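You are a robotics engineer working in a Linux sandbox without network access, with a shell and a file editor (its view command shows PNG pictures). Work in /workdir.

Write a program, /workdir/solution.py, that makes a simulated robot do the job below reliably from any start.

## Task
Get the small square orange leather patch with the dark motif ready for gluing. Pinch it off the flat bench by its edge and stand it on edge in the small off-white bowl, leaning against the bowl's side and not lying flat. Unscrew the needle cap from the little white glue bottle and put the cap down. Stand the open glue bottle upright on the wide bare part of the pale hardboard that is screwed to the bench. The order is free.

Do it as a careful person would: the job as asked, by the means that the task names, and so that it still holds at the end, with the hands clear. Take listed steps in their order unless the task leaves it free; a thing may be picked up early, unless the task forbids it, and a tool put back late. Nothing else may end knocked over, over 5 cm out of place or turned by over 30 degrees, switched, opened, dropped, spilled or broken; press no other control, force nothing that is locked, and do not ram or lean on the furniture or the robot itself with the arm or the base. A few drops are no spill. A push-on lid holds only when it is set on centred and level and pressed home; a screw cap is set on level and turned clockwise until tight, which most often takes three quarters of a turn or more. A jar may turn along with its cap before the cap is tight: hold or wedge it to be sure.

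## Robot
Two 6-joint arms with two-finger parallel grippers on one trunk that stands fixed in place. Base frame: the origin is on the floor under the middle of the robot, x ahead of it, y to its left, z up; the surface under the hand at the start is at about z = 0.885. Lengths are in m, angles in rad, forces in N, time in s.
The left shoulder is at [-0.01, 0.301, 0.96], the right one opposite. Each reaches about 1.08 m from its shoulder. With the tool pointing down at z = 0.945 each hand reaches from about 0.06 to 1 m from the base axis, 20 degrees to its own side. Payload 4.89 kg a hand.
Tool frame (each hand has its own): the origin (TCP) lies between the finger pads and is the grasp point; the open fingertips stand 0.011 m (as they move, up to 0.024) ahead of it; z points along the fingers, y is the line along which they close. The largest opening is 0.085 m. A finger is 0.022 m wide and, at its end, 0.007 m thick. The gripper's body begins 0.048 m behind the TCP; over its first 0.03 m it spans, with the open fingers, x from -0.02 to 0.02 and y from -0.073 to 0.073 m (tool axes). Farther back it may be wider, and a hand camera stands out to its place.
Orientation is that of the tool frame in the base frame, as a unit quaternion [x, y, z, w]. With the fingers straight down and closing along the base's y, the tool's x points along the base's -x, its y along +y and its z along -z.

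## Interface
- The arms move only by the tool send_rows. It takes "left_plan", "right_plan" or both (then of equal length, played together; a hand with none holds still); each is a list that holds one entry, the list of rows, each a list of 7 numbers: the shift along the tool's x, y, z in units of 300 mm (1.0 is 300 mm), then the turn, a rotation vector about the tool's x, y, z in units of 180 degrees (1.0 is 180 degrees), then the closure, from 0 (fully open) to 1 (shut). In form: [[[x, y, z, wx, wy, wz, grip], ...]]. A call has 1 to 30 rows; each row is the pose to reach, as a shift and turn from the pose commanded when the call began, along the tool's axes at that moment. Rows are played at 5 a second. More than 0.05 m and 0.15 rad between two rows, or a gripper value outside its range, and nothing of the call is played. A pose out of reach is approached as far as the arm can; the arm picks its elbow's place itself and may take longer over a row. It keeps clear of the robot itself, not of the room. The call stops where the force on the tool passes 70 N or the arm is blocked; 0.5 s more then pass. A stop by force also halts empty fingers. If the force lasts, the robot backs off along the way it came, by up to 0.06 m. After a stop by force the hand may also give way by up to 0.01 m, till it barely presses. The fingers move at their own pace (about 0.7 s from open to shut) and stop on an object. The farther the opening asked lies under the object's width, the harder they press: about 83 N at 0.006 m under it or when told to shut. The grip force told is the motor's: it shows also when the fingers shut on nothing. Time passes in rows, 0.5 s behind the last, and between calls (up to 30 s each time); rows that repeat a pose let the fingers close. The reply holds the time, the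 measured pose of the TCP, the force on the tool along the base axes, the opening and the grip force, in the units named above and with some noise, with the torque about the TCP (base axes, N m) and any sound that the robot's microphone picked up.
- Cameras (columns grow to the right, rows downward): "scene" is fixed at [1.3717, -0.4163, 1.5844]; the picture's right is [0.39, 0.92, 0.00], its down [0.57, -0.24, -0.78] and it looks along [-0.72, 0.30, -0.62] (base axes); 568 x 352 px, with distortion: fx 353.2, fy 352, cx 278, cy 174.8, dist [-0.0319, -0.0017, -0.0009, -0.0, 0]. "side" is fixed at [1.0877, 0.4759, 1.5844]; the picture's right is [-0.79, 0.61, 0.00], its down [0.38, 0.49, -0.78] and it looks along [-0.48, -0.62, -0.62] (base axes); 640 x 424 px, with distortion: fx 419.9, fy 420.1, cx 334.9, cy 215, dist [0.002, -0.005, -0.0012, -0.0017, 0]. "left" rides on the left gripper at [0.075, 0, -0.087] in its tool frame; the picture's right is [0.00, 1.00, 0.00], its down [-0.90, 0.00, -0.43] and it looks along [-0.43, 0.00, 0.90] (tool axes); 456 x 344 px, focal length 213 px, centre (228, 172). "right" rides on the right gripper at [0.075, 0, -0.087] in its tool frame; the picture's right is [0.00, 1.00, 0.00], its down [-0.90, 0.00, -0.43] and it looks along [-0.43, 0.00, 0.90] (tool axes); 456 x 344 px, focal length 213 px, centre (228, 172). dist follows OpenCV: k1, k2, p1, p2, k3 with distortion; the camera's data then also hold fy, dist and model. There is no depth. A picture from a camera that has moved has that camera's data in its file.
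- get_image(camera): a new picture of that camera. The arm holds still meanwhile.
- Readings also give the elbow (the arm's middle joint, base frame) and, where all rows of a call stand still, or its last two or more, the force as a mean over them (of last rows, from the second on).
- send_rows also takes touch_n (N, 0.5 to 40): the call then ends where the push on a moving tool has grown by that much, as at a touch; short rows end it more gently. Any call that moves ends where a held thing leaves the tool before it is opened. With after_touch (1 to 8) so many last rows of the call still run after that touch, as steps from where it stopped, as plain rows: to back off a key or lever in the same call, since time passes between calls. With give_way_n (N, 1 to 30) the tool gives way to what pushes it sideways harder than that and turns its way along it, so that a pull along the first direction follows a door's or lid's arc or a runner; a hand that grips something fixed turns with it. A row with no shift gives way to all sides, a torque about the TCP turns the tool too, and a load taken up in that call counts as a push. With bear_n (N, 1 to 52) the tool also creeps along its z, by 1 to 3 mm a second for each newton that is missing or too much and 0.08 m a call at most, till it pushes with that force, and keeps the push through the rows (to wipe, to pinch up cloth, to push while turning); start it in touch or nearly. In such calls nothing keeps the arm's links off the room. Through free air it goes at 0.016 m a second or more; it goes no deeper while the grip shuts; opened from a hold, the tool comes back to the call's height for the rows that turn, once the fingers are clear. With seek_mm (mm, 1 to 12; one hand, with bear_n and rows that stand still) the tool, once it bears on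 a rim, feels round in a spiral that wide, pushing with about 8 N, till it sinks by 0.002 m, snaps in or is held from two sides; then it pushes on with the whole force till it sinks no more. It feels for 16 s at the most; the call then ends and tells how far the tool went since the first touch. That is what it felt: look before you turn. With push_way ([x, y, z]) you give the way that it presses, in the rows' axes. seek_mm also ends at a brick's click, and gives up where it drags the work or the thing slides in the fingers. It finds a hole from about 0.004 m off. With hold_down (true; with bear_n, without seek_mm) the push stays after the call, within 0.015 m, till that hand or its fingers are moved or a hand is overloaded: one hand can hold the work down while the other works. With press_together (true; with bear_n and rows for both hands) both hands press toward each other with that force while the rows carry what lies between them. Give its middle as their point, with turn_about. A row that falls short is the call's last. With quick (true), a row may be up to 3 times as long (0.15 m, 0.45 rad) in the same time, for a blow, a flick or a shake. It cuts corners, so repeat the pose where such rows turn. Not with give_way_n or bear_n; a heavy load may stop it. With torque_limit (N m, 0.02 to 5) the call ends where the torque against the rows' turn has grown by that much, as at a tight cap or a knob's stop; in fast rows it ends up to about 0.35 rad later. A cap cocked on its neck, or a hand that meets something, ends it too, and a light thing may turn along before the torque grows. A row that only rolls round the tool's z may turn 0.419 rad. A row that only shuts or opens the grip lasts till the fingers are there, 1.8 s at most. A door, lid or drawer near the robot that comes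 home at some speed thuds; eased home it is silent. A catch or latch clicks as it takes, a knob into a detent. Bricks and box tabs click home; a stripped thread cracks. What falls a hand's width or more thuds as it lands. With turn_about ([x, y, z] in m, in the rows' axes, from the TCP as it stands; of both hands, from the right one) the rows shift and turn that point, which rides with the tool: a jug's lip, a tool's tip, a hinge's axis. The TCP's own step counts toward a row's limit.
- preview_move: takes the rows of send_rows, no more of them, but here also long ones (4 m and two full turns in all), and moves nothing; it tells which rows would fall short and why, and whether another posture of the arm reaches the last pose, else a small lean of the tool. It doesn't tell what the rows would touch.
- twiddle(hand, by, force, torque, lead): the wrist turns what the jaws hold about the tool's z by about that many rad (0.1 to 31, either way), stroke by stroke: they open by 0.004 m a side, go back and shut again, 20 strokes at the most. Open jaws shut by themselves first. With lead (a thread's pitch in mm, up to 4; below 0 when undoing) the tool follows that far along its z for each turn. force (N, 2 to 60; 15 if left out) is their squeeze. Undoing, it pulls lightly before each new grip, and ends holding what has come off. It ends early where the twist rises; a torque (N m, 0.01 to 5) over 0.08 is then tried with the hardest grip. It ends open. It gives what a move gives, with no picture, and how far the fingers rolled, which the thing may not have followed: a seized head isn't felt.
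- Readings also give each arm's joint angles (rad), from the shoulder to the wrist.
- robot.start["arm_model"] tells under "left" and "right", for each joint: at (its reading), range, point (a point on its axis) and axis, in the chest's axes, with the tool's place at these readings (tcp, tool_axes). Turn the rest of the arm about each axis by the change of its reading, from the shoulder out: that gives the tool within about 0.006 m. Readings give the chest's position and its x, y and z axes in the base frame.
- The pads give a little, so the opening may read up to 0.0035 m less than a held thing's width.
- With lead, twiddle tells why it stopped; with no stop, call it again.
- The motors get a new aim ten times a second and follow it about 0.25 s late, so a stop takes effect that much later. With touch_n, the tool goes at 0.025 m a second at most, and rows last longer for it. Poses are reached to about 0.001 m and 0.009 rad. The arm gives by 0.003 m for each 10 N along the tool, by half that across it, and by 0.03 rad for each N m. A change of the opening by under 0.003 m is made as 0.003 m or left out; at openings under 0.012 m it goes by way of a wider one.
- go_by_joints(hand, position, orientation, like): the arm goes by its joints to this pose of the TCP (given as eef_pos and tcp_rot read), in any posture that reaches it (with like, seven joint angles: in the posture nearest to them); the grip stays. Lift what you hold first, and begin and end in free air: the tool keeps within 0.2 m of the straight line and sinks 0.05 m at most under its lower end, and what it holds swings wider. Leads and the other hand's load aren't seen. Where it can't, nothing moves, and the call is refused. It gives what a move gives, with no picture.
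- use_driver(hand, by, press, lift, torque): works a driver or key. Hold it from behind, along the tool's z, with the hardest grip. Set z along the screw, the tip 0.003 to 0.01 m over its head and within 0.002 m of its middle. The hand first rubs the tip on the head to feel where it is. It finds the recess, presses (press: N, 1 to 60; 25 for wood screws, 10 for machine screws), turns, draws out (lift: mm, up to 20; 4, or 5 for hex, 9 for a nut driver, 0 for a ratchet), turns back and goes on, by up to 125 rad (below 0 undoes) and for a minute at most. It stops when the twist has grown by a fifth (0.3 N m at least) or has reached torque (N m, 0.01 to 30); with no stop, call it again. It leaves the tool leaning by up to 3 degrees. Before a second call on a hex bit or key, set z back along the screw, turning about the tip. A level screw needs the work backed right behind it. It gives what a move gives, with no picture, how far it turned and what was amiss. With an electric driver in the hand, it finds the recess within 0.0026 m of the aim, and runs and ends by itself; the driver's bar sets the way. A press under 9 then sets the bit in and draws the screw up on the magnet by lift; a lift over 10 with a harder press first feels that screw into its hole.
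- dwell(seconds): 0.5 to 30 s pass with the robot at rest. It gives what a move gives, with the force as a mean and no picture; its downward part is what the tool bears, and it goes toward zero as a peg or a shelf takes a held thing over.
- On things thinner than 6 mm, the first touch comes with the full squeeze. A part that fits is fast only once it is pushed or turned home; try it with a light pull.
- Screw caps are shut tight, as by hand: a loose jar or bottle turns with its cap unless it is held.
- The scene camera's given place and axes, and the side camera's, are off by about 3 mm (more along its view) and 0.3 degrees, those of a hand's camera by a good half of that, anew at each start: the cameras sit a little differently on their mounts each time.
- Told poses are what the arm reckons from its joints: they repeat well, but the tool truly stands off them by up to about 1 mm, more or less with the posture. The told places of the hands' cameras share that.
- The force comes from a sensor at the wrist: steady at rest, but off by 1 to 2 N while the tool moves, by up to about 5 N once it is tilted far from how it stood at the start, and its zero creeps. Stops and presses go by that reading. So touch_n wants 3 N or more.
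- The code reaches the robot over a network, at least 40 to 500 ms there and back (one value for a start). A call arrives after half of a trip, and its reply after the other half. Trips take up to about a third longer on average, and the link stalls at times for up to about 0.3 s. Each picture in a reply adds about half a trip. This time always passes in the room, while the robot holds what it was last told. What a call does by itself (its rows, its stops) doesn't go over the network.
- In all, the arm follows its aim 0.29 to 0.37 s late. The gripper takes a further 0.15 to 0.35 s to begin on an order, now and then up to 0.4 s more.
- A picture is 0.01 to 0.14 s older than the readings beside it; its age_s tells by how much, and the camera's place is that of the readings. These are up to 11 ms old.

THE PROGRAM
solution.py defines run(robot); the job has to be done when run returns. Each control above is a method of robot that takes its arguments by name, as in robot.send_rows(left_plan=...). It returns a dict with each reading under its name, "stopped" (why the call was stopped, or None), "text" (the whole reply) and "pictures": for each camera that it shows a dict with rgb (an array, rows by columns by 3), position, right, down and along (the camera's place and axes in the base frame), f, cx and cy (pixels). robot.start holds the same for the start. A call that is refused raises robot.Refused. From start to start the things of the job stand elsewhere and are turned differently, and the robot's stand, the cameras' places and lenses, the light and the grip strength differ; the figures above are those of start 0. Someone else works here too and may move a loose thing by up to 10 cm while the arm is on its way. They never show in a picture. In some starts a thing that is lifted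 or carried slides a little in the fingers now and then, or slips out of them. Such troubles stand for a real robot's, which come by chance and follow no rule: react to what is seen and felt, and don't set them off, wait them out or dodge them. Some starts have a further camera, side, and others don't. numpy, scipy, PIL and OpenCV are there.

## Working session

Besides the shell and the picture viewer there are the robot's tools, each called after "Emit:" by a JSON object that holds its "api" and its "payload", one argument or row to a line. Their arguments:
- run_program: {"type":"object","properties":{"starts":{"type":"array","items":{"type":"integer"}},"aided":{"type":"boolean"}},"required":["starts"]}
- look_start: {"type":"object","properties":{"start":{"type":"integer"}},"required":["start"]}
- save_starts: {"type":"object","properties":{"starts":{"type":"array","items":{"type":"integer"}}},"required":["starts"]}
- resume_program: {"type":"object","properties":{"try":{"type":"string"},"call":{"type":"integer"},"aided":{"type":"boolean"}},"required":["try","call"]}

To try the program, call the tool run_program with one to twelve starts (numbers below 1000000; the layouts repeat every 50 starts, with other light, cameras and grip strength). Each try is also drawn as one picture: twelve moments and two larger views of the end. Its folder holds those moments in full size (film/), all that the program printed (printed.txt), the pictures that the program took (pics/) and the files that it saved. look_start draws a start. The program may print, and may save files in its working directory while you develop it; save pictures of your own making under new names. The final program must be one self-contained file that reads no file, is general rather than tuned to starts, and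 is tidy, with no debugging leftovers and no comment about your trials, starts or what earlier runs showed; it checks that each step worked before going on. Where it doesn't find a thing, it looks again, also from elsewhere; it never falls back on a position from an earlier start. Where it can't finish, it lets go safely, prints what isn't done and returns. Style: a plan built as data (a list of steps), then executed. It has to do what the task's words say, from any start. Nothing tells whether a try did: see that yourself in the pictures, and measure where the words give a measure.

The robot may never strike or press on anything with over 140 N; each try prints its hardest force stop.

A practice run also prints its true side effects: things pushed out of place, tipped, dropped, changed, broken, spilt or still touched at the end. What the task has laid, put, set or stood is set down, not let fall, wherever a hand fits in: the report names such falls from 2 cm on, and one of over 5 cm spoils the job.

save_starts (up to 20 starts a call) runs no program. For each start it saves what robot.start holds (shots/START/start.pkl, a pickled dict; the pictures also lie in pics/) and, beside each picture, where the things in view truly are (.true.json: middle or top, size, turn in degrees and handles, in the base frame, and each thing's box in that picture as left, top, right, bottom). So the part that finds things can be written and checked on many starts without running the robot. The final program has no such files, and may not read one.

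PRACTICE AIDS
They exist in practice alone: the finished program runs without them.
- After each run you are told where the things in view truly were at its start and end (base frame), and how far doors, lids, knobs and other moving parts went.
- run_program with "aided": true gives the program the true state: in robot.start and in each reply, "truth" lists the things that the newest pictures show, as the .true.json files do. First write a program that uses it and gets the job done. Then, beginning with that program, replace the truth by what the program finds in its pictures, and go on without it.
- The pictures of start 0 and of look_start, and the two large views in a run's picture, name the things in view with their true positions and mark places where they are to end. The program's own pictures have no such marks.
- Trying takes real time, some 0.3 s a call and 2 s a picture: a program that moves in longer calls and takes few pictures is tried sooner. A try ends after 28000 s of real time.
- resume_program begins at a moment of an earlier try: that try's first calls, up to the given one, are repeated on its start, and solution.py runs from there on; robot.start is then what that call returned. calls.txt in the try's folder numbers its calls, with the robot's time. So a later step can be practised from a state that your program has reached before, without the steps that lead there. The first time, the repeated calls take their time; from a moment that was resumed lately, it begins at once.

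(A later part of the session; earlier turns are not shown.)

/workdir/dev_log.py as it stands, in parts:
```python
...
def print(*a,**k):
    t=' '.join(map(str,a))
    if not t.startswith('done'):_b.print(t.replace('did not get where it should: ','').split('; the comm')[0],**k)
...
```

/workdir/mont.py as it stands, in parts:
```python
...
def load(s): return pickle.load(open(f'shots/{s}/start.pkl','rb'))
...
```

```bash
cd /workdir && cat dev_rel.py dev_log.py
```

```text
import json as _json, random as _rnd
_T={};_OUT=[]
def _look(self):
    r=self.robot.get_image(camera=self.side)
    for t in r.get('truth',[]):_T[t['name']]=t
    return View(r['pictures'][self.side],self.pose,self.read('gripper_width'),self.mount)
Arm.look=_look
def tp():return _T['square leather patch']
def tb():return at_height(_T['dye dish']['centre'],BOWL_RIM_Z)
def state(job):
    way=flat(job.lean_heading);d=np.array(tp()['centre'])-tb()
    return [round(d@way*1e3,1),round(d@np.cross(UP,way)*1e3,1),tp()['centre'][2],tp()['tilt'],tp()['yaw'],job.arm.pose[0].round(4).tolist(),job.arm.read('contact_force').tolist(),float(job.arm.read('gripper_width')),float(job.arm.read('gripper_force')),tb()[:2].tolist()]
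def regrip(job,deep):
    arm,way=job.arm,flat(job.lean_heading);t=tp()['tilt'];c=np.array(tp()['centre'])
    pa=patch_axes(job.lean_heading,t);axes=tool_axes(job.lean_heading+180,t-PINCH_TILT)
    place=c-pa[:,0]*PINCH_BEHIND-pa[:,2]*(.001+deep)-axes@PAD_CORNER
    arm.jaws(.05);arm.go(place-axes[:,2]*.03,axes,step=.02,hold=0);arm.go(place,step=.008)
    if not arm.grasp(PATCH_WIDTH-.001,Load(PATCH_WIDTH,job.home)):raise Trouble('regrip')
    job.held=Patch((axes.T@(c-place))*(1,0,1),axes.T@pa,job.held.skews)
    arm.shift(way*.006+UP*.006,step=.004)
def variant(rng):
    return dict(lean=rng.choice([7,10,13,16]),wall=rng.choice(['gap','press','back']),floor=rng.choice(['touch','seat','up','down']),open=rng.choice([.0436,.047,.06]))
def trial(job,v,fresh):
    arm,way=job.arm,flat(job.lean_heading)
    view=arm.look();foot,slope=see_held_patch(job,view);bowl=tb()
    axes=tool_axes(job.lean_heading+180,90-v['lean']-slope)
    P=lambda back,z:at_height(bowl,z)-way*back-axes@foot
    hover=BOWL_FLOOR_Z+.003
    if fresh:arm.go(P(.010,BOWL_RIM_Z+.01),axes,step=.015,turn=.1,hold=0)
    arm.go(P(.012,hover),axes,step=.008,hold=0)
    back=min(.0193,.0255-.030*np.tan(np.radians(v['lean'])))+(-.0015 if v['wall']=='gap' else .003)
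    arm.go(P(back,hover),step=.002)
    if v['wall']=='back':back-=.0015;arm.go(P(back,hover),step=.002,strained=True)
    v['touched']=bool(arm.move(P(back,hover-.008),step=.0006,hold=0,strained=True,touch_n=7 if v['floor']=='seat' else 2.5))
    if v['floor'] in('up','down'):arm.move(arm.pose[0]+UP*(.001 if v['floor']=='up' else -.001))
    arm.look();v['before']=state(job)
    arm.release(v['open']);arm.look();v['opened']=state(job)
    if v['open']<.045:arm.jaws(.048)
    arm.shift(-axes[:,2]*.04,step=.008,hold=0);arm.look();v['after']=state(job)
    v.update(fresh=fresh,side=arm.side,heading=job.lean_heading,yaw=_T['dye dish']['yaw'],skews=list(job.held.skews),t=arm.readings['t']);_OUT.append(v)
    _json.dump(_OUT,open('rel.json','w'))
def run(robot):
    job=Job(robot);rng=_rnd.Random(str(robot.start['left_eef_pos'])+SEED);check_cameras(job);find_spot(job)
    standing=False;n=0;errs=[]
    def cycle(job):
        nonlocal standing,n
        was,standing=standing,False
        if was and n<REGRIPS:
            n+=1;v=variant(rng);v['deep']=rng.choice([.0005,.003]);regrip(job,v['deep']);trial(job,v,False)
        else:
            n=0
            if was:
                regrip(job,.0005);job.arm.go(at_height(job.arm.pose[0],CARRY_Z),step=.012);job.arm.let_go();job.bowl_filled=False
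            empty_bowl(job);survey(job);pinch_patch(job);job.home=job.arm.load.home;arm=job.arm
            arm.go(at_height(arm.pose[0],CARRY_Z),tool_axes(heading_of(job.patch.axes[:,0])+180),step=.012,turn=.1)
            hover_by_bowl(job);job.failed_leans.append((arm,job.lean_heading));trial(job,variant(rng),True)
        standing=tp()['tilt']>68;job.bowl_filled=True;job.bowl=tb()
    fails=0
    while job.left.readings['t']<LIMIT and fails<6:
        try:cycle(job);fails=0
        except Trouble as e:
            errs.append(str(e)[:50]);fails+=1
            for a in job.arms:
                with suppress(Trouble):a.let_go()
            with suppress(Trouble):
                look_into_bowl(job);job.bowl_filled=apart(tp()['centre'],tb())<.03
    _json.dump(errs,open('errs.json','w'));print(len(_OUT),len(errs))
SEED,LIMIT,REGRIPS='a',1500,2


import json as _json, sys as _sys
_LOG=[];_T={};_NOTE=[]
def _look(self):
    r=self.robot.get_image(camera=self.side);f=_sys._getframe(1);names=[]
    while f and len(names)<3:names.append(f.f_code.co_name);f=f.f_back
    _T.pop('needle cap',None)
    for t in r.get('truth',[]):_T[t['name']]=t
    _LOG.append(dict(tag=names[0],via=names,side=self.side,p=self.pose[0].tolist(),R=self.pose[1].tolist(),w=float(self.read('gripper_width')),t=self.readings['t'],mount=self.mount.tolist(),
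        found=[],truth={k:_T[k] for k in ('square leather patch','dye dish','glue bottle','needle cap','bare hardboard') if k in _T}))
    return View(r['pictures'][self.side],self.pose,self.read('gripper_width'),self.mount)
Arm.look=_look
def _plain(x):
    if isinstance(x,(tuple,list)):return [_plain(y) for y in x]
    return np.asarray(x).tolist() if x is not None else None
def _wrap(name):
    f=globals()[name]
    def g(*a,**k):
        r=f(*a,**k);_LOG[-1]['found'].append([name,_plain(r),_plain(a[1]) if len(a)>1 else None])
        if name=='find_leaning_patch':print('lean',None if r is None else round(r[1]),_T.get('square leather patch',{}).get('tilt',''),end=' ')
        return r
    globals()[name]=g
for _n in 'measure_mount find_mat_corner is_bare find_bottle find_held_bottle mouth_is_open find_bowl bowl_is_at find_flat_patch find_held_patch leather_in_bowl find_leaning_patch'.split():_wrap(_n)
_CALLS=[];_send=Arm.send
def _logsend(self,rows,**o):
    s=_send(self,rows,**o);f=_sys._getframe(1)
    while f.f_code.co_name in('move','go','shift','travel','touch_down','jaws','park','grasp','release'):f=f.f_back
    _CALLS.append([round(self.readings['t'],1),f.f_code.co_name,f.f_lineno,self.side[0],len(rows),s,self.pose[0].round(4).tolist(),float(self.read('gripper_width')),float(self.read('gripper_force')),self.read('contact_force').tolist()])
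    return s
Arm.send=_logsend
_run=run
import builtins as _b
def print(*a,**k):
    t=' '.join(map(str,a))
    if not t.startswith('done'):_b.print(t.replace('did not get where it should: ','').split('; the comm')[0],**k)
def run(robot):
    try:_run(robot)
    finally:_json.dump(_LOG,open('log.json','w'));_json.dump(_CALLS,open('moves.json','w'))
```

```bash
cd /workdir && cat p2_vision.py
```

```text
# ---------------------------------------------------------------- pictures

def fingertip(opening):
    """How far the fingertips stand ahead of the TCP."""
    return 0.0232 - 0.0122 * (opening / FULL_OPENING) ** 3


def chain(points):
    """A line through the points, as short pieces with two ends each."""
    return np.stack([points[..., :-1, :], points[..., 1:, :]], -2)


def stretch(a, b, count=10, margin=0.1):
    """The pieces of a straight edge, without its rounded ends."""
    return chain(a + np.linspace(margin, 1 - margin, count + 1)[:, None] * (b - a))


def circle(middle, radius, count=48):
    angles = np.linspace(0, 2 * np.pi, count + 1)
    return chain(middle + radius * np.c_[np.cos(angles), np.sin(angles), 0 * angles])


class View:
    """A hand camera's picture. Its colours are kept as logarithms, whose
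    differences hardly change with the light, and the own fingers are blanked."""

    def __init__(self, picture, pose, opening, mount):
        self.pose, self.opening = pose, opening
        self.eye = np.array(picture["position"]) + pose[1] @ mount
        self.axes = np.array([picture["right"], picture["down"], picture["along"]])
        self.focus, self.centre = picture["f"], np.array([picture["cx"], picture["cy"]]) - 0.5
        rgb = cv2.GaussianBlur(picture["rgb"].astype(np.float32), (0, 0), 0.7)
        self.grey = np.sqrt(rgb.mean(2) / np.percentile(rgb.mean(2), 70))
        rgb[self.hand_mask(rgb.shape[:2])] = np.nan
        self.rgb, self.colour = rgb, np.log(rgb + 8)
        red, green, self.blue = np.ascontiguousarray(self.colour.transpose(2, 0, 1))
        self.warm = red - self.blue
        self.leather = red - green + 0.4 * self.warm

    def hand_mask(self, shape):
        place, axes = self.pose
        inner, tip = self.opening / 2, fingertip(self.opening)
        parts = [[(0.011, inner, inner + 0.007, tip), (0.011, inner, inner + 0.008, tip - 0.038)],
                 [(0.007, inner, inner + 0.016, tip - 0.007), (0.008, inner, inner + 0.018, tip - 0.038)],
                 [(0.014, inner + 0.003, inner + 0.020, tip - 0.036), (0.020, 0.012, 0.085, -0.062)],
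                 [(0.020, 0.0, 0.040, -0.052), (0.036, 0.0, 0.040, -0.066)]]
        mask = np.zeros(shape, np.uint8)
        for part in parts:
            for side in (1, -1):
                corners = [(x, side * y, z) for half, near, far, z in part
                           for x in (half, -half) for y in (near, far)]
                pixels = self.project(place + np.array(corners) @ axes.T)
                cv2.fillConvexPoly(mask, cv2.convexHull(np.round(pixels).astype(np.int32)), 1)
        return cv2.dilate(mask, np.ones((3, 3))) > 0

    def project(self, points):
        seen = (points - self.eye) @ self.axes.T
        return self.centre + self.focus * seen[..., :2] / np.maximum(seen[..., 2:], 1e-3)

    def trace(self, outline):
        """Middle and outward normal, in pixels, of each piece of an outline
        that runs anticlockwise as the camera sees it."""
        ends = self.project(outline)
        way = ends[..., 1, :] - ends[..., 0, :]
        return ends.mean(-2), way[..., ::-1] * (-1, 1) / (np.linalg.norm(way, axis=-1)[..., None] + 1e-9)

    @staticmethod
    def sample(image, pixels):
        """The image at these pixels; nan where nothing is seen."""
        count = pixels.size // 2
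        spots = np.resize(pixels.astype(np.float32), (count // 1024 + 1, 1024, 2))
        values = cv2.remap(image, spots, None, cv2.INTER_LINEAR, borderValue=(np.nan,) * 3)
        return values.reshape(-1, *image.shape[2:])[:count].reshape(pixels.shape[:-1] + image.shape[2:])

    def step(self, image, pixels, outward):
        """The image just inside an outline, less the image just outside it."""
        return self.sample(image, pixels - outward) - self.sample(image, pixels + outward)


# Each of these tells how clearly an edge of its kind runs through the pixels; 1 is clear.

def finger_edge(view, pixels, outward):
    return -view.step(view.grey, pixels, outward) / 0.12


def mat_edge(view, pixels, outward):
    return -view.step(view.warm, pixels, outward) / 0.15


def patch_edge(view, pixels, outward):
    clarity = view.step(view.leather, pixels, outward) / 0.14
    return np.where(clarity > 1, 1 + np.linalg.norm(view.step(view.rgb, pixels, outward), axis=-1) / 5, clarity)


def rim_edge(view, pixels, outward):
    sides = view.sample(view.blue, pixels - 2 * outward) + view.sample(view.blue, pixels + 2 * outward)
    return (view.sample(view.blue, pixels) - sides / 2) / 0.08


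def bottle_edge(view, pixels, outward):
    def change(way):
        red, green, blue = np.moveaxis(view.step(view.colour, pixels, way), -1, 0)
        return np.sqrt(green ** 2 + 6 * (red - green) ** 2 + 6 * (blue - green) ** 2)

    return (change(outward) - change(outward[..., ::-1] * (1, -1))) / 0.14


def merit(views, outlines, edge, gap=1.5):
    """How well each of many outlines lies on edges; unseen pieces count as none."""
    total = 0.0
    for view in views:
        pixels, outward = view.trace(outlines(view))
        total += np.nan_to_num(np.clip(edge(view, pixels, gap * outward), -0.5, 1)).mean(-1)
    return total / len(views)


def snap(views, outline, guess, scale, edge, reach=4.0):
    """Fit the values of outline(values, view) to the edges near it. They may stray
    from the guess by about the scale. Also tells the share of the outline found."""
    guess, values = np.array(guess, float), np.array(guess, float)
    for span in (reach, reach * 0.7, 2.0, 1.5):
        offsets, marks = np.arange(-span, span + 0.01, 0.2), []
        for view in views:
            pixels, outward = view.trace(outline(values, view))
            clarity = edge(view, pixels[:, None] + offsets[:, None] * outward[:, None], outward[:, None])
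            seen = np.isfinite(clarity[:, np.abs(offsets) < 1]).all(1)
            clarity = np.nan_to_num(clarity) * (1 - 0.3 * (offsets / span) ** 2)
            weight = np.clip(clarity.max(1), 0, 1) * seen
            marks.append((pixels + offsets[clarity.argmax(1), None] * outward, outward, weight))
        weight = np.concatenate([mark[2] for mark in marks])

        def misses(trial):
            return np.concatenate([((view.project(outline(trial, view)).mean(-2) - mark[0]) * mark[1]).sum(1)
                                   for view, mark in zip(views, marks)])

        def cost(stray):
            off = weight * misses(guess + scale * stray) / (0.25 * span)
            return np.r_[0.25 * span * np.sign(off) * np.sqrt(np.log1p(off ** 2)), stray]

        values = guess + scale * optimize.least_squares(cost, (values - guess) / scale, max_nfev=12).x
    return values, np.mean((np.abs(misses(values)) < 1.0) & (weight > 0.5))


def grid(middle, half_x, half_y, pitch):
    xs, ys = (np.arange(-half, half + pitch / 2, pitch) for half in (half_x, half_y))
    return middle + np.stack(np.meshgrid(xs, ys, [0.0], indexing="ij"), -1)[:, :, 0]


def peaks(score, count, size=9):
    """Indices of the highest local maxima of a map."""
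    tops = np.argwhere(score == ndimage.maximum_filter(score, size))
    return [tuple(top) for top in tops[np.argsort(-score[tuple(tops.T)])[:count]]]


def measure_mount(view):
    """How far the camera sits from its told place, by where it sees the fingers; or None.
    A fourth value takes up the blur, which makes the fingers look stouter or slimmer."""
    place, axes = view.pose
    inner, tip = view.opening / 2, fingertip(view.opening)

    def outline(values, _):
        pieces = []
        for side in (1, -1):
            near, far = side * (inner - values[3]), side * (inner + 0.007 + values[3])
            half, end = 0.011 + values[3], tip + values[3]
            corners = np.array([(half, far, end - 0.006), (half, far, end), (half, near, end),
                                (-half, near, end), (-half, near, end - 0.03)])[::side]
            pieces += [stretch(a, b, 6, 0.2) for a, b in zip(corners, corners[1:])]
        return place + (np.concatenate(pieces) - values[:3]) @ axes.T

    trials = grid(vec(0, 0), 0.006, 0.006, 0.001).reshape(-1, 3)
    score = merit([view], lambda v: outline(np.zeros(4), v) - (trials @ axes.T)[:, None, None], finger_edge)
    values, share = snap([view], outline, [*trials[score.argmax()], 0], np.r_[[0.003] * 3, 0.0003], finger_edge)
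    return values[:3] if share > 0.85 else None


# ---------------------------------------------------------------- finding things

def find_mat_corner(view):
    """The near right corner of the grey cutting mat, or None."""
    places = grid(vec(0.55, -0.28, MAT_Z), 0.30, 0.30, 0.004)
    warm = view.sample(view.warm, view.project(places))
    score = 0.0
    for axis in (0, 1):
        drop = np.nan_to_num(np.clip((np.roll(warm, 2, axis) - np.roll(warm, -2, axis)) / 0.2, 0, 1))
        drop = ndimage.uniform_filter1d(drop, 25, 1 - axis, mode="constant")
        score = score + np.roll(drop, -13, 1 - axis) - 0.5 * np.roll(drop, 13, 1 - axis)

    def outline(values, _):
        corner = vec(*values, MAT_Z)
        return np.concatenate([stretch(corner + vec(0, 0.15), corner, 20),
                               stretch(corner, corner + vec(0.1, 0), 20)])

    best = peaks(score, 1)[0]
    (x, y), share = snap([view], outline, places[best][:2], np.array([0.01, 0.01]), mat_edge)
    return vec(x, y, MAT_Z) if score[best] > 1.55 and share > 0.8 else None


def is_bare(view, middle, radius):
    """Whether only plain, pale board is seen around a place."""
    places = grid(middle, radius, radius, 0.003)
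    pixels = view.project(places[np.linalg.norm(places - middle, axis=-1) < radius])
    tint = view.sample(view.leather, pixels)
    odd = sum(np.abs(view.step(view.blue, pixels, np.array(way))) for way in ((1.5, 0), (0, 1.5))) > 0.2
    return np.mean(odd | ~(np.abs(tint - np.nanmedian(tint)) < 0.15)) < 0.04


# Height and radius along the parts of the bottle.
BODY = np.array([(0.003, 0.015), (0.049, 0.015), (0.053, 0.0135), (0.056, 0.0105)])
CAPPED = (BODY, np.array([(0.059, 0.0093), (0.068, 0.0093)]), np.array([(0.070, 0.0062), (0.080, 0.002)]))
UNCAPPED = (BODY, np.array([(0.059, 0.007), (0.066, 0.007)]))


def bottle_outline(foot, view, parts):
    """Outline of an upright bottle, or of one at each of many feet, as this view sees it."""
    sight = view.eye - foot
    rise, distance = sight[..., 2:], np.linalg.norm(sight[..., :2], axis=-1, keepdims=True)
    facing = np.arctan2(sight[..., 1:2], sight[..., :1])

    def line(height, radius, angle):
        offsets = np.broadcast_arrays(radius * np.cos(facing + angle), radius * np.sin(facing + angle), height)
        return chain(foot[..., None, :] + np.stack(offsets, -1))

    pieces = [line(0.0015, 0.0138, np.linspace(-1.0, 1.0, 7))]
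    for part in parts:
        height = np.linspace(part[0, 0], part[-1, 0], int(np.ptp(part[:, 0]) / 0.003) + 2)
        radius = np.interp(height, *part.T)
        grazing = np.arccos(np.clip((radius + np.gradient(radius, height) * (rise - height)) / distance, -0.95, 0.95))
        pieces += [line(height, radius, grazing), line(height, radius, -grazing)[..., ::-1, :]]
    return np.concatenate(pieces, -3)


def plain_white(view, feet):
    """How white and free of any pattern the body of a bottle at each foot would be."""
    across = np.cross(UP, view.eye - feet)
    across *= 0.007 / np.linalg.norm(across, axis=-1, keepdims=True)
    body = np.arange(0.008, 0.053, 0.004)[:, None] * UP
    colour = np.array([view.sample(view.colour, view.project((feet + side * across)[:, None] + body))
                       for side in (-1, 0, 1)])
    shoulder = colour[:, :, -3:]
    white = 0.6 + shoulder.mean(-1) - np.nanmedian(view.colour[::8, ::8]) - 3 * np.ptp(shoulder, axis=-1)
    pattern = np.abs(np.diff(colour, 2, axis=2)).mean(-1) / 0.12
    return (np.nan_to_num(np.clip(white, -0.5, 1)).mean((0, 2))
            - np.nan_to_num(np.minimum(pattern, 1.5), nan=0.5).mean((0, 2)))


def find_bottle(views, around, half, parts):
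    """The foot of the upright bottle within a square around a place, or None."""
    places = grid(around, half, half, min(np.linalg.norm(around - view.eye) for view in views) / 100)
    places = places.reshape(-1, 3)
    white = np.min([plain_white(view, places) for view in views], 0)
    likely = np.argsort(-white)[:3000]
    score = merit(views, lambda view: bottle_outline(places[likely], view, parts), bottle_edge) + 0.4 * white[likely]
    (x, y), share = snap(views, lambda v, view: bottle_outline(vec(*v, around[2]), view, parts),
                         places[likely[score.argmax()], :2], np.array([0.01, 0.01]), bottle_edge, 3.0)
    return vec(x, y, around[2]) if score.max() + share > 1.05 else None


def find_held_bottle(view, foot):
    """The foot of the bottle in the hand, which may have slid down from where it was; or None."""
    trials = np.concatenate([grid(foot - UP * drop, 0.003, 0.003, 0.0015).reshape(-1, 3)
                             for drop in np.arange(-0.004, 0.03, 0.001)])
    score = merit([view], lambda _: bottle_outline(trials, view, CAPPED), bottle_edge)
    seen, share = snap([view], lambda v, _: bottle_outline(v, view, CAPPED),
                       trials[score.argmax()], np.full(3, 0.002), bottle_edge, 3.0)
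    return seen if share > 0.35 else None


def mouth_is_open(view, foot):
    """Whether the dark inside of the bottle shows from above."""
    mouth = view.sample(view.blue, view.project(grid(foot + UP * 0.066, 0.005, 0.005, 0.001)))
    shoulder = view.sample(view.blue, view.trace(circle(foot + UP * 0.052, 0.012))[0])
    return np.nanmedian(shoulder) - np.nanpercentile(mouth, 15) > 0.7


def rims(view, around, half):
    """The likeliest places of the bowl's rim, a bright ring with grey inside it:
    each with how well it fits and the share of the ring that is seen."""
    around, ring = at_height(around, BOWL_RIM_Z), circle(vec(0, 0), RIM_RADIUS, 32)
    places = grid(around, half, half, np.linalg.norm(around - view.eye) / 150)

    def score_of(middles):
        pixels, outward = view.trace(middles[:, None, None] + ring)
        bright = np.clip(rim_edge(view, pixels, outward), -0.5, 1)
        greyer = np.clip(-view.step(view.warm, pixels, 4 * outward) / 0.12, -0.5, 1)
        return np.nan_to_num(bright + greyer).sum(-1) / np.maximum(np.isfinite(bright + greyer).sum(-1), 22)

    score = np.array([score_of(row) for row in places])
    for peak in peaks(score, 3):
        (x, y, radius), share = snap([view], lambda v, _: circle(vec(v[0], v[1], BOWL_RIM_Z), v[2]),
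                                     [*places[peak][:2], RIM_RADIUS], np.array([0.005, 0.005, 0.001]), rim_edge, 3.0)
        if abs(radius - RIM_RADIUS) < 0.002:
            yield vec(x, y, BOWL_RIM_Z), score[peak], share


def find_bowl(view, around, half):
    """The middle of the bowl's rim within a square around a place, or None."""
    return next((middle for middle, fit, share in rims(view, around, half)
                 if fit > 1.0 and share > 0.45 and fit + share > 1.85), None)


def bowl_is_at(view, bowl):
    """Whether the bowl, which may be half hidden, is still in its place."""
    return any(fit + share > 1.25 and apart(middle, bowl) < 0.005 for middle, fit, share in rims(view, bowl, 0.008))


# The columns of axes run along the patch, across it and out of its upper face.
# Its front and back edge are not quite square to its sides: skews are their slopes.
Patch = namedtuple("Patch", "middle axes skews")


def patch_axes(heading, slope=0.0):
    """Axes of a patch whose front points to the heading and dips by the slope."""
    return spin(UP * np.radians(heading)) @ spin([0.0, np.radians(slope), 0.0])


def patch_outline(middle, axes, skews=(0.0, 0.0), length=PATCH_LENGTH, width=PATCH_WIDTH):
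    front, back = np.multiply(skews, width)
    corners = np.array([(length - front, -width), (length + front, width),
                        (back - length, width), (-back - length, -width)]) / 2 @ axes[:, :2].T
    return middle + np.concatenate([stretch(corners[k - 1], corners[k]) for k in range(4)])


def find_flat_patch(view, around, half, allowed):
    """The patch, lying either face up within a square around a place; or None."""
    z = around[2] + 0.0015
    places = grid(at_height(around, z), half + 0.04, half + 0.04, 0.004)
    tint = view.sample(view.leather, view.project(places))
    seen = np.isfinite(tint)
    near, far = (ndimage.uniform_filter(np.nan_to_num(tint), size)
                 / (ndimage.uniform_filter(seen * 1.0, size) + 1e-6) for size in (9, 19))
    score, places = np.where(seen & allowed(places), near - far, -1)[10:-10, 10:-10], places[10:-10, 10:-10]
    headings, nudges = np.arange(0, 180, 6.0), grid(vec(0, 0), 0.006, 0.006, 0.002).reshape(-1, 3)
    shapes = np.array([patch_outline(vec(0, 0), patch_axes(heading)) for heading in headings])
    for peak in peaks(score, 8):
        if score[peak] < 0.03:
            break
        middles = places[peak] + nudges
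        fits = merit([view], lambda _: middles[:, None, None, None] + shapes, patch_edge, 2.0)
        nudge, turn = np.unravel_index(fits.argmax(), fits.shape)
        (x, y, heading, *skews, length, width), share = snap(
            [view], lambda v, _: patch_outline(vec(v[0], v[1], z), patch_axes(v[2]), v[3:5], *v[5:]),
            [*middles[nudge, :2], headings[turn], 0, 0, PATCH_LENGTH, PATCH_WIDTH],
            np.array([0.005, 0.005, 10, 0.06, 0.06, 0.005, 0.005]), patch_edge, 5.0)
        if width > length:
            heading, skews, length, width = heading + 90, (0, 0), width, length
        if share > 0.8 and abs(length - PATCH_LENGTH) < 0.004 and abs(width - PATCH_WIDTH) < 0.0035:
            return Patch(vec(x, y, around[2] + 0.001), patch_axes(heading), tuple(skews))
    return None


def find_held_patch(view, held):
    """Where the patch now sits in the tool's frame, given how it was taken; or None.
    It can slide between the pads and swing about the line from one pad to the other."""
    place, axes = view.pose

    def shifted(values):
        swing = spin([0.0, np.radians(values[3]), 0.0])
        middle = PAD_CORNER + swing @ (held.middle + held.axes @ values[:3] - PAD_CORNER)
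        return Patch(middle, swing @ held.axes @ spin(UP * np.radians(values[4])), held.skews)

    def outline(values, _):
        patch = shifted(values)
        face = patch_outline(patch.middle + patch.axes[:, 2] * 0.001, patch.axes, patch.skews, PATCH_LENGTH - 0.0007)
        return place + face @ axes.T

    trials = [(slide, side, 0, swing, 0) for slide in np.arange(-0.009, 0.01, 0.003)
              for side in (-0.002, 0, 0.002) for swing in range(-24, 25, 6)]
    fits = merit([view], lambda _: np.array([outline(trial, _) for trial in trials]), patch_edge, 2.0)
    values, share = snap([view], outline, trials[np.argmax(fits - 0.001 * np.abs(trials)[:, 3])],
                         np.array([0.004, 0.002, 0.0003, 6, 3]), patch_edge, 5.0)
    return shifted(values) if share > 0.56 else None


def leather_in_bowl(view, bowl):
    """Whether something of the patch's colour shows inside the bowl's rim."""
    places = grid(bowl, 0.033, 0.033, 0.0015)
    tint = view.sample(view.leather, view.project(places[np.linalg.norm(places - bowl, axis=-1) < 0.033]))
    return np.mean(tint > np.nanpercentile(tint, 20) + 0.3) > 0.04


def find_leaning_patch(view, bowl):
    """Heading and slope of the patch if it stands on its edge against the bowl's side, or None."""
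    def outline(values, _):
        heading, slope, back, side, roll, *skews = values
        axes = patch_axes(heading, slope)
        foot = at_height(bowl, BOWL_FLOOR_Z + 0.0005) - flat(heading) * back + axes[:, 1] * side
        return patch_outline(foot - axes[:, 0] * PATCH_LENGTH / 2, axes @ spin(UP * np.radians(roll)), skews)

    trials = [(heading, slope, RIM_CONTACT - (BOWL_RIM_Z - BOWL_FLOOR_Z) / np.tan(np.radians(slope)), 0, 0, 0, 0)
              for heading in range(0, 360, 8) for slope in range(40, 81, 4)]
    fits = merit([view], lambda _: np.array([outline(trial, _) for trial in trials]), patch_edge, 2.5)
    values, share = snap([view], outline, trials[fits.argmax()],
                         np.array([8, 6, 0.003, 0.002, 3, 0.05, 0.05]), patch_edge, 5.0)
    return values[:2] if share > 0.6 else None
```

Emit:
{"api": "run_program", "payload": {
  "starts": [1,2],
  "aided": true
}}

```text
start 1: the program ran to its end; ended at 461 s after 229 calls; force stops 0; side effects: none; picture: runs/035_start1/film.png
truly, at the start (base frame, m): square leather patch middle [0.368, -0.161, 0.886], turned -35.0 degrees; dye dish middle [0.513, -0.044, 0.903], turned 91.0 degrees; glue bottle middle [0.988, 0.191, 0.923], turned -90.0 degrees; bare hardboard top [0.76, -0.325, 0.888], turned -90.0 degrees; leather pocket strip middle [0.753, 0.134, 0.89], turned -86.0 degrees; leather pocket strip middle [0.756, 0.125, 0.892], turned -90.0 degrees; leather pocket strip middle [0.765, 0.113, 0.894], turned -98.0 degrees; leather pocket strip middle [0.767, 0.112, 0.895], turned -98.0 degrees; lever punch ram middle [0.76, -0.575, 1.066], slid to -0.0 (shut 0.0, open 0.036); rounded leather panel middle [0.746, 0.292, 0.896], turned -85.0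 degrees; rounded leather panel middle [0.736, 0.306, 0.893], turned -86.0 degrees; rounded leather panel middle [0.73, 0.313, 0.891], turned -89.0 degrees
truly, at the end (base frame, m): square leather patch middle [0.518, -0.04, 0.898], turned 11.0 degrees; dye dish middle [0.518, -0.042, 0.903], turned 92.0 degrees; glue bottle middle [0.988, 0.191, 0.923], turned -90.0 degrees; bare hardboard top [0.76, -0.325, 0.888], turned -90.0 degrees; camouflage wallet blank middle [0.778, -0.054, 0.892], turned -104.0 degrees; leather pocket strip middle [0.765, 0.113, 0.894], turned -98.0 degrees; leather pocket strip middle [0.767, 0.112, 0.895], turned -98.0 degrees; leather pocket strip middle [0.756, 0.125, 0.892], turned -90.0 degrees; leather pocket strip middle [0.753, 0.134, 0.89], turned -86.0 degrees; grid mat middle [0.829, 0.1, 0.889], turned -90.0 degrees; rounded leather panel middle [0.746, 0.292, 0.896], turned -85.0 degrees; rounded leather panel middle [0.747, 0.297, 0.894], turned -83.0 degrees; rounded leather panel middle [0.736, 0.306, 0.893], turned -86.0 degrees; rounded leather panel middle [0.73, 0.313, 0.891], turned -89.0 degrees
truly, parts that move: lever punch ram slides from 0 (shut) to 36 (open) mm: -0 at the start, -0 to -0 on the way, -0 at the end; lever punch lever turns from 0 (shut) to 90 (open) degrees: -0 at the start, -0 to -0 on the way, -0 at the end
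2 8

start 2: the program crashed; ended at 1250 s after 541 calls; force stops 1, the hardest at 139 N; side effects: dye dish was pushed out of place; dye dish is still touched; picture: runs/035_start2/film.png
truly, at the start (base frame, m): square leather patch middle [0.307, 0.011, 0.886], turned 118.0 degrees; dye dish middle [0.452, -0.217, 0.903], turned -86.0 degrees; glue bottle middle [0.938, 0.141, 0.923], turned -90.0 degrees; bare hardboard top [0.71, -0.375, 0.888], turned -90.0 degrees; camouflage wallet blank middle [0.728, -0.104, 0.892], turned -104.0 degrees; rounded leather panel middle [0.696, 0.242, 0.896], turned -85.0 degrees; rounded leather panel middle [0.68, 0.263, 0.891], turned -89.0 degrees; rounded leather panel middle [0.686, 0.256, 0.893], turned -86.0 degrees; rounded leather panel middle [0.697, 0.247, 0.894], turned -83.0 degrees; leather pocket strip middle [0.703, 0.084, 0.89], turned -86.0 degrees; leather pocket strip middle [0.706, 0.075, 0.892], turned -90.0 degrees; leather pocket strip middle [0.715, 0.063, 0.894], turned -98.0 degrees; leather pocket strip middle [0.717, 0.062, 0.895], turned -98.0 degrees; rosette tooling stamp middle [0.675, -0.506, 0.893], turned -90.0 degrees
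truly, at the end (base frame, m): square leather patch middle [0.378, -0.459, 1.178], turned -35.0 degrees; dye dish middle [0.38, -0.46, 1.182], turned -152.0 degrees; glue bottle middle [0.938, 0.141, 0.923], turned -90.0 degrees; bare hardboard top [0.71, -0.375, 0.888], turned -90.0 degrees; rotary tool switch middle [0.641, 0.401, 0.918], slid to 0.0 (shut 0.0, open 0.007); rotary tool middle [0.676, 0.397, 0.9], turned -6.0 degrees; sanding drum middle [0.776, 0.385, 0.9], turned to 0.0 degrees (shut 0.0, open 360.0); rounded leather panel middle [0.68, 0.263, 0.891], turned -89.0 degrees; rounded leather panel middle [0.686, 0.256, 0.893], turned -86.0 degrees; rounded leather panel middle [0.697, 0.247, 0.894], turned -83.0 degrees; rounded leather panel middle [0.696, 0.242, 0.896], turned -85.0 degrees; grained leather scrap middle [0.817, 0.439, 0.887], turned -90.0 degrees; leather scrap middle [0.815, 0.456, 0.886], turned -90.0 degrees; grained leather scrap middle [0.826, 0.476, 0.889], turned -90.0 degrees; leather pocket strip middle [0.703, 0.084, 0.89], turned -86.0 degrees; leather pocket strip middle [0.706, 0.075, 0.892], turned -90.0 degrees
truly, parts that move: lever punch ram slides from 0 (shut) to 36 (open) mm: -0 at the start, -0 to -0 on the way, -0 at the end; lever punch lever turns from 0 (shut) to 90 (open) degrees: -0 at the start, -0 to -0 on the way, -0 at the end; sanding drum turns from 0 (shut) to 360 (open) degrees: 0 at the start, 0 to 0 on the way, 0 at the end; rotary tool switch slides from 0 (shut) to 7 (open) mm: 0 at the start, 0 to 0 on the way, 0 at the end
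Traceback (most recent call last):
  File "solution.py", line 1295, in run
    try:cycle(job);fails=0
        ~~~~~^^^^^
  File "solution.py", line 1289, in cycle
    empty_bowl(job);survey(job);pinch_patch(job);job.home=job.arm.load.home;arm=job.arm
    ~~~~~~~~~~^^^^^
  File "solution.py", line 1146, in empty_bowl
    grasp, options = at_height(job.bowl, BOWL_RIM_Z - 0.003), []
                     ~~~~~~~~~^^^^^^^^^^^^^^^^^^^^^^^^^^^^^^
  File "solution.py", line 63, in at_height
    return vec(p[0], p[1], z)
               ~^^^
TypeError: 'NoneType' object is not subscriptable
```

```bash
cd /workdir && cat runs/035_start1/errs.json; echo; python3 - <<'P'
import json
for s in (1,2):
    for v in json.load(open(f'runs/035_start{s}/rel.json')):
        print(s,round(v['t']),v['lean'],v['wall'],v['floor'],v['open'],v['fresh'],v.get('deep'),v['touched'],v['before'][:4],v['opened'][:4],v['after'][:4],v['before'][6:9])
P
tail -30 runs/035_start2/calls.txt | cut -c1-200; grep -n -i "force\|stop" runs/035_start2/calls.txt | head; ls runs/035_start2
```

```text
["the patch is not between the fingers", "the patch is not seen on the bench", "regrip", "the bowl is no longer where it was seen", "the bowl is no longer where it was seen", "the bowl is no longer where it was seen", "the bowl is no longer where it was seen", "the bowl is no longer where it was seen"]
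1 127 13 back seat 0.047 True None False [-24.3, -0.3, 0.913, 77] [0.0, 0.0, 0.898, 17] [0.0, 0.0, 0.898, 17] [[-1.7, 1.1, 6.1], 0.0419, 7.9]
1 345 16 press up 0.0436 True None True [-23.4, 0.1, 0.915, 72] [-22.7, -0.6, 0.912, 71] [-22.7, -0.6, 0.912, 71] [[0.1, -0.4, 0.3], 0.0419, 7.7]
2 97 7 back seat 0.06 True None False [-109.1, 18.1, 0.911, 83] [-133.5, 15.9, 0.886, 0] [-133.5, 15.9, 0.886, 0] [[0.4, 1.4, 0.9], 0.0416, 5.9]
2 287 7 gap seat 0.0436 True None True [-22.0, -1.0, 0.911, 65] [-1.0, -0.0, 0.898, 15] [-1.0, -1.0, 0.898, 15] [[1.4, 0.3, 1.6], 0.0416, 65.2]
2 407 10 back down 0.06 True None True [-23.4, 0.1, 0.914, 80] [-0.6, -0.8, 0.898, 18] [-0.6, -0.8, 0.933, 18] [[0.2, -1.1, 3.4], 0.0416, 6.7]
2 521 7 gap touch 0.047 True None True [-21.0, 1.0, 0.914, 84] [-1.0, -1.0, 0.898, 14] [-1.0, -1.0, 0.898, 14] [[0.4, 0.9, 1.6], 0.0416, 5.6]
2 642 10 back up 0.047 True None True [-23.5, 0.9, 0.915, 80] [-24.2, -1.2, 0.913, 78] [-24.2, -1.2, 0.913, 78] [[-0.8, -2.0, 0.9], 0.0416, 5.0]
2 778 10 back down 0.06 True None True [-23.3, -1.3, 0.914, 81] [-0.6, -0.8, 0.898, 19] [-0.6, -0.8, 0.898, 19] [[-0.4, -0.5, 3.8], 0.0416, 6.7]
2 894 10 gap touch 0.06 True None True [-22.0, -0.0, 0.914, 81] [-0.5, -0.9, 0.898, 23] [-1.4, -0.4, 0.898, 23] [[-1.4, -1.4, 1.0], 0.0416, 5.7]
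2 1010 13 press up 0.06 True None True [-24.8, 0.0, 0.914, 101] [-0.6, 0.8, 0.898, 161] [-0.5, 2.2, 0.898, 161] [[0.9, 1.1, 0.5], 0.0419, 6.9]
2 1147 7 back up 0.06 True None False [-0.8, -1.2, 0.898, 20] [0.2, -1.0, 0.898, 18] [-0.8, -1.2, 0.93, 18] [[-0.2, -1.6, 1.6], 0.0409, 0.0]
512 1181.5 s send_rows
513 1185.4 s send_rows
514 1185.9 s get_image
515 1190.3 s send_rows
516 1190.7 s get_image
517 1193.7 s send_rows
518 1196.1 s send_rows
519 1196.5 s get_image
520 1200.2 s send_rows
521 1203.5 s send_rows
522 1203.9 s get_image
523 1205.8 s send_rows
524 1208.9 s send_rows
525 1212.2 s send_rows
526 1215.0 s send_rows
527 1215.5 s get_image
528 1218.9 s send_rows
529 1222.5 s send_rows
530 1222.8 s get_image
531 1227.2 s send_rows
532 1231.1 s send_rows
533 1231.5 s get_image
534 1236.0 s send_rows
535 1236.3 s get_image
536 1239.4 s send_rows
537 1241.9 s send_rows
538 1242.3 s get_image
539 1246.1 s send_rows
540 1249.3 s send_rows
541 1249.7 s get_image
calls.txt
film
film.png
pics
printed.txt
rel.json
solution.py
```

View /workdir/runs/035_start2/film.png

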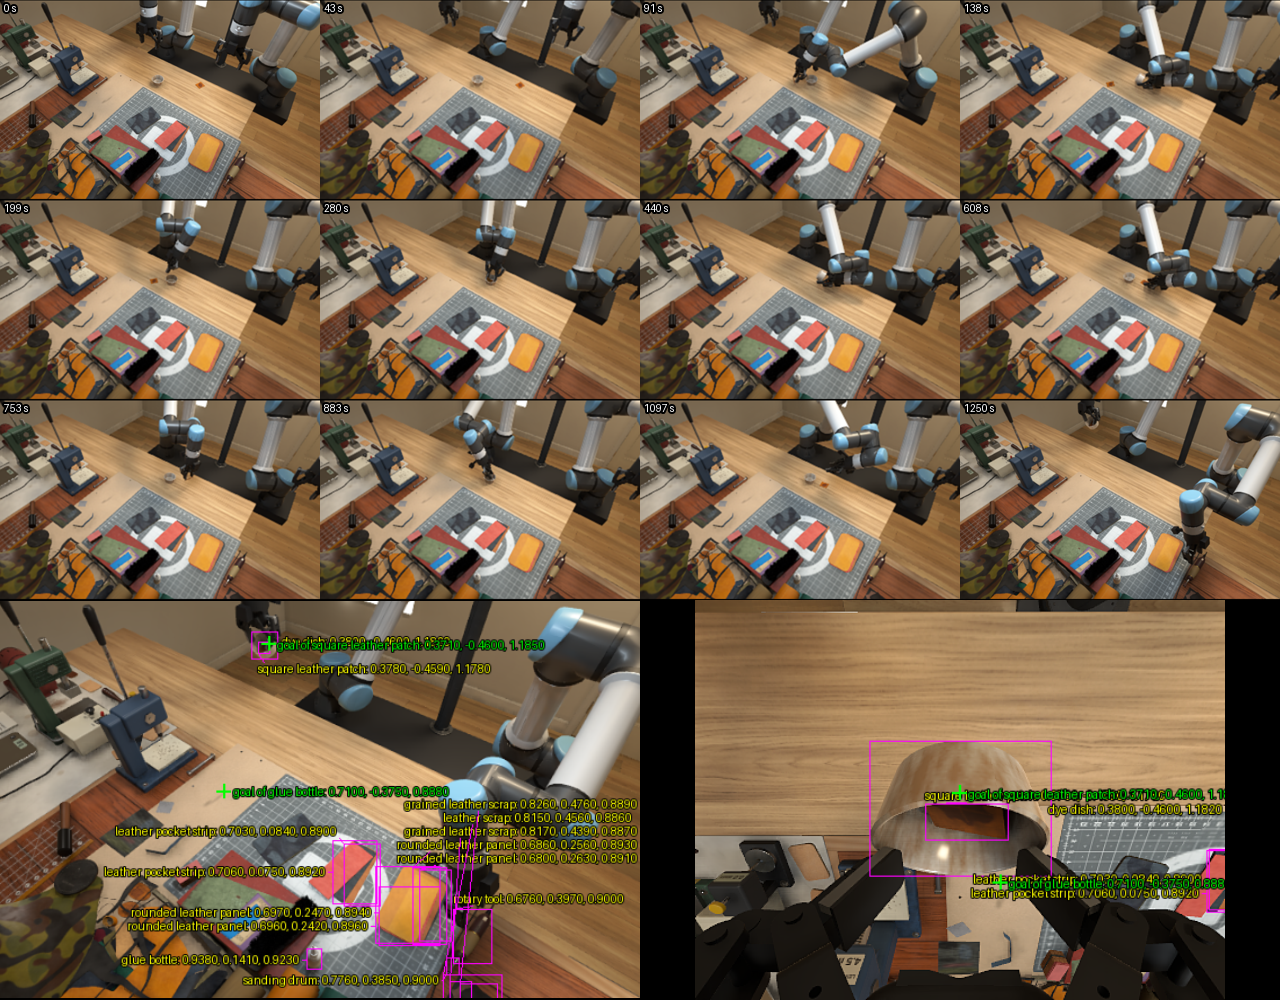

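```bash
cd /workdir; cat rl2.py; python3 rl2.py 'runs/03[0-4]*' | cut -c1-170; python3 - <<'P'
import json,numpy as np
for s in (1,2):
    for v in json.load(open(f'/workdir/runs/035_start{s}/rel.json')):
        print(s,np.degrees(v['skews']).round(1),v['after'][3])
P
```

```text
from ev import *
import sys
out=[]
for d in sorted(sum([glob.glob('runs/'+p) for p in sys.argv[1:]],[])):
    r=d[5:]
    A=every(r);M=json.load(open(d+'/moves.json'))
    for k,m in enumerate(M):
        if m[1]=='lean_patch' and m[4]==1 and m[8]<1:
            l=[l for l in A if l['t']<m[0]][-1];nx=[l for l in A if l['t']>m[0] and l['tag']=='look_into_bowl']
            if not nx:continue
            R=np.array(l['R']);way=-np.cross(R[:,1],UP);side=np.cross(UP,way)
            p=P([f[1] for f in l['found'] if f[0]=='find_held_patch'][0]);ax=R@p.axes
            p1=nx[0]['truth']['square leather patch'];b=np.array(nx[0]['truth']['dye dish']['centre'])
            fl=[x for x in A if x['t']<m[0] and x['tag']=='look_again'][-1];e=((fl['truth']['square leather patch']['yaw']+42-heading_of(-np.cross(np.array(fl['R'])[:,1],UP))+90)%360)-90
            out.append((round(e/180),p1['tilt'],'skews %5.1f %5.1f'%tuple(np.degrees(p.skews)),'roll %4.1f'%np.degrees(ax[2,1]),'e %4.0f'%e,'end off %5.1f %5.1f'%((np.array(p1['centre'])-b)@way*1e3,(np.array(p1['centre'])-b)@side*1e3),'ftz',p1['foot_top_z'],r))
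for o in sorted(out):print(*o)
1 [-0.4  2.3] 17
1 [1.5 0.6] 71
2 [1.9 0.9] 0
2 [2.1 1. ] 15
2 [2.2 1.4] 18
2 [2.1 1.3] 14
2 [2.3 1.1] 78
2 [1.7 0.9] 19
2 [2.1 1.5] 23
2 [-1.4 -2.6] 161
2 [1.4 3.3] 18
```

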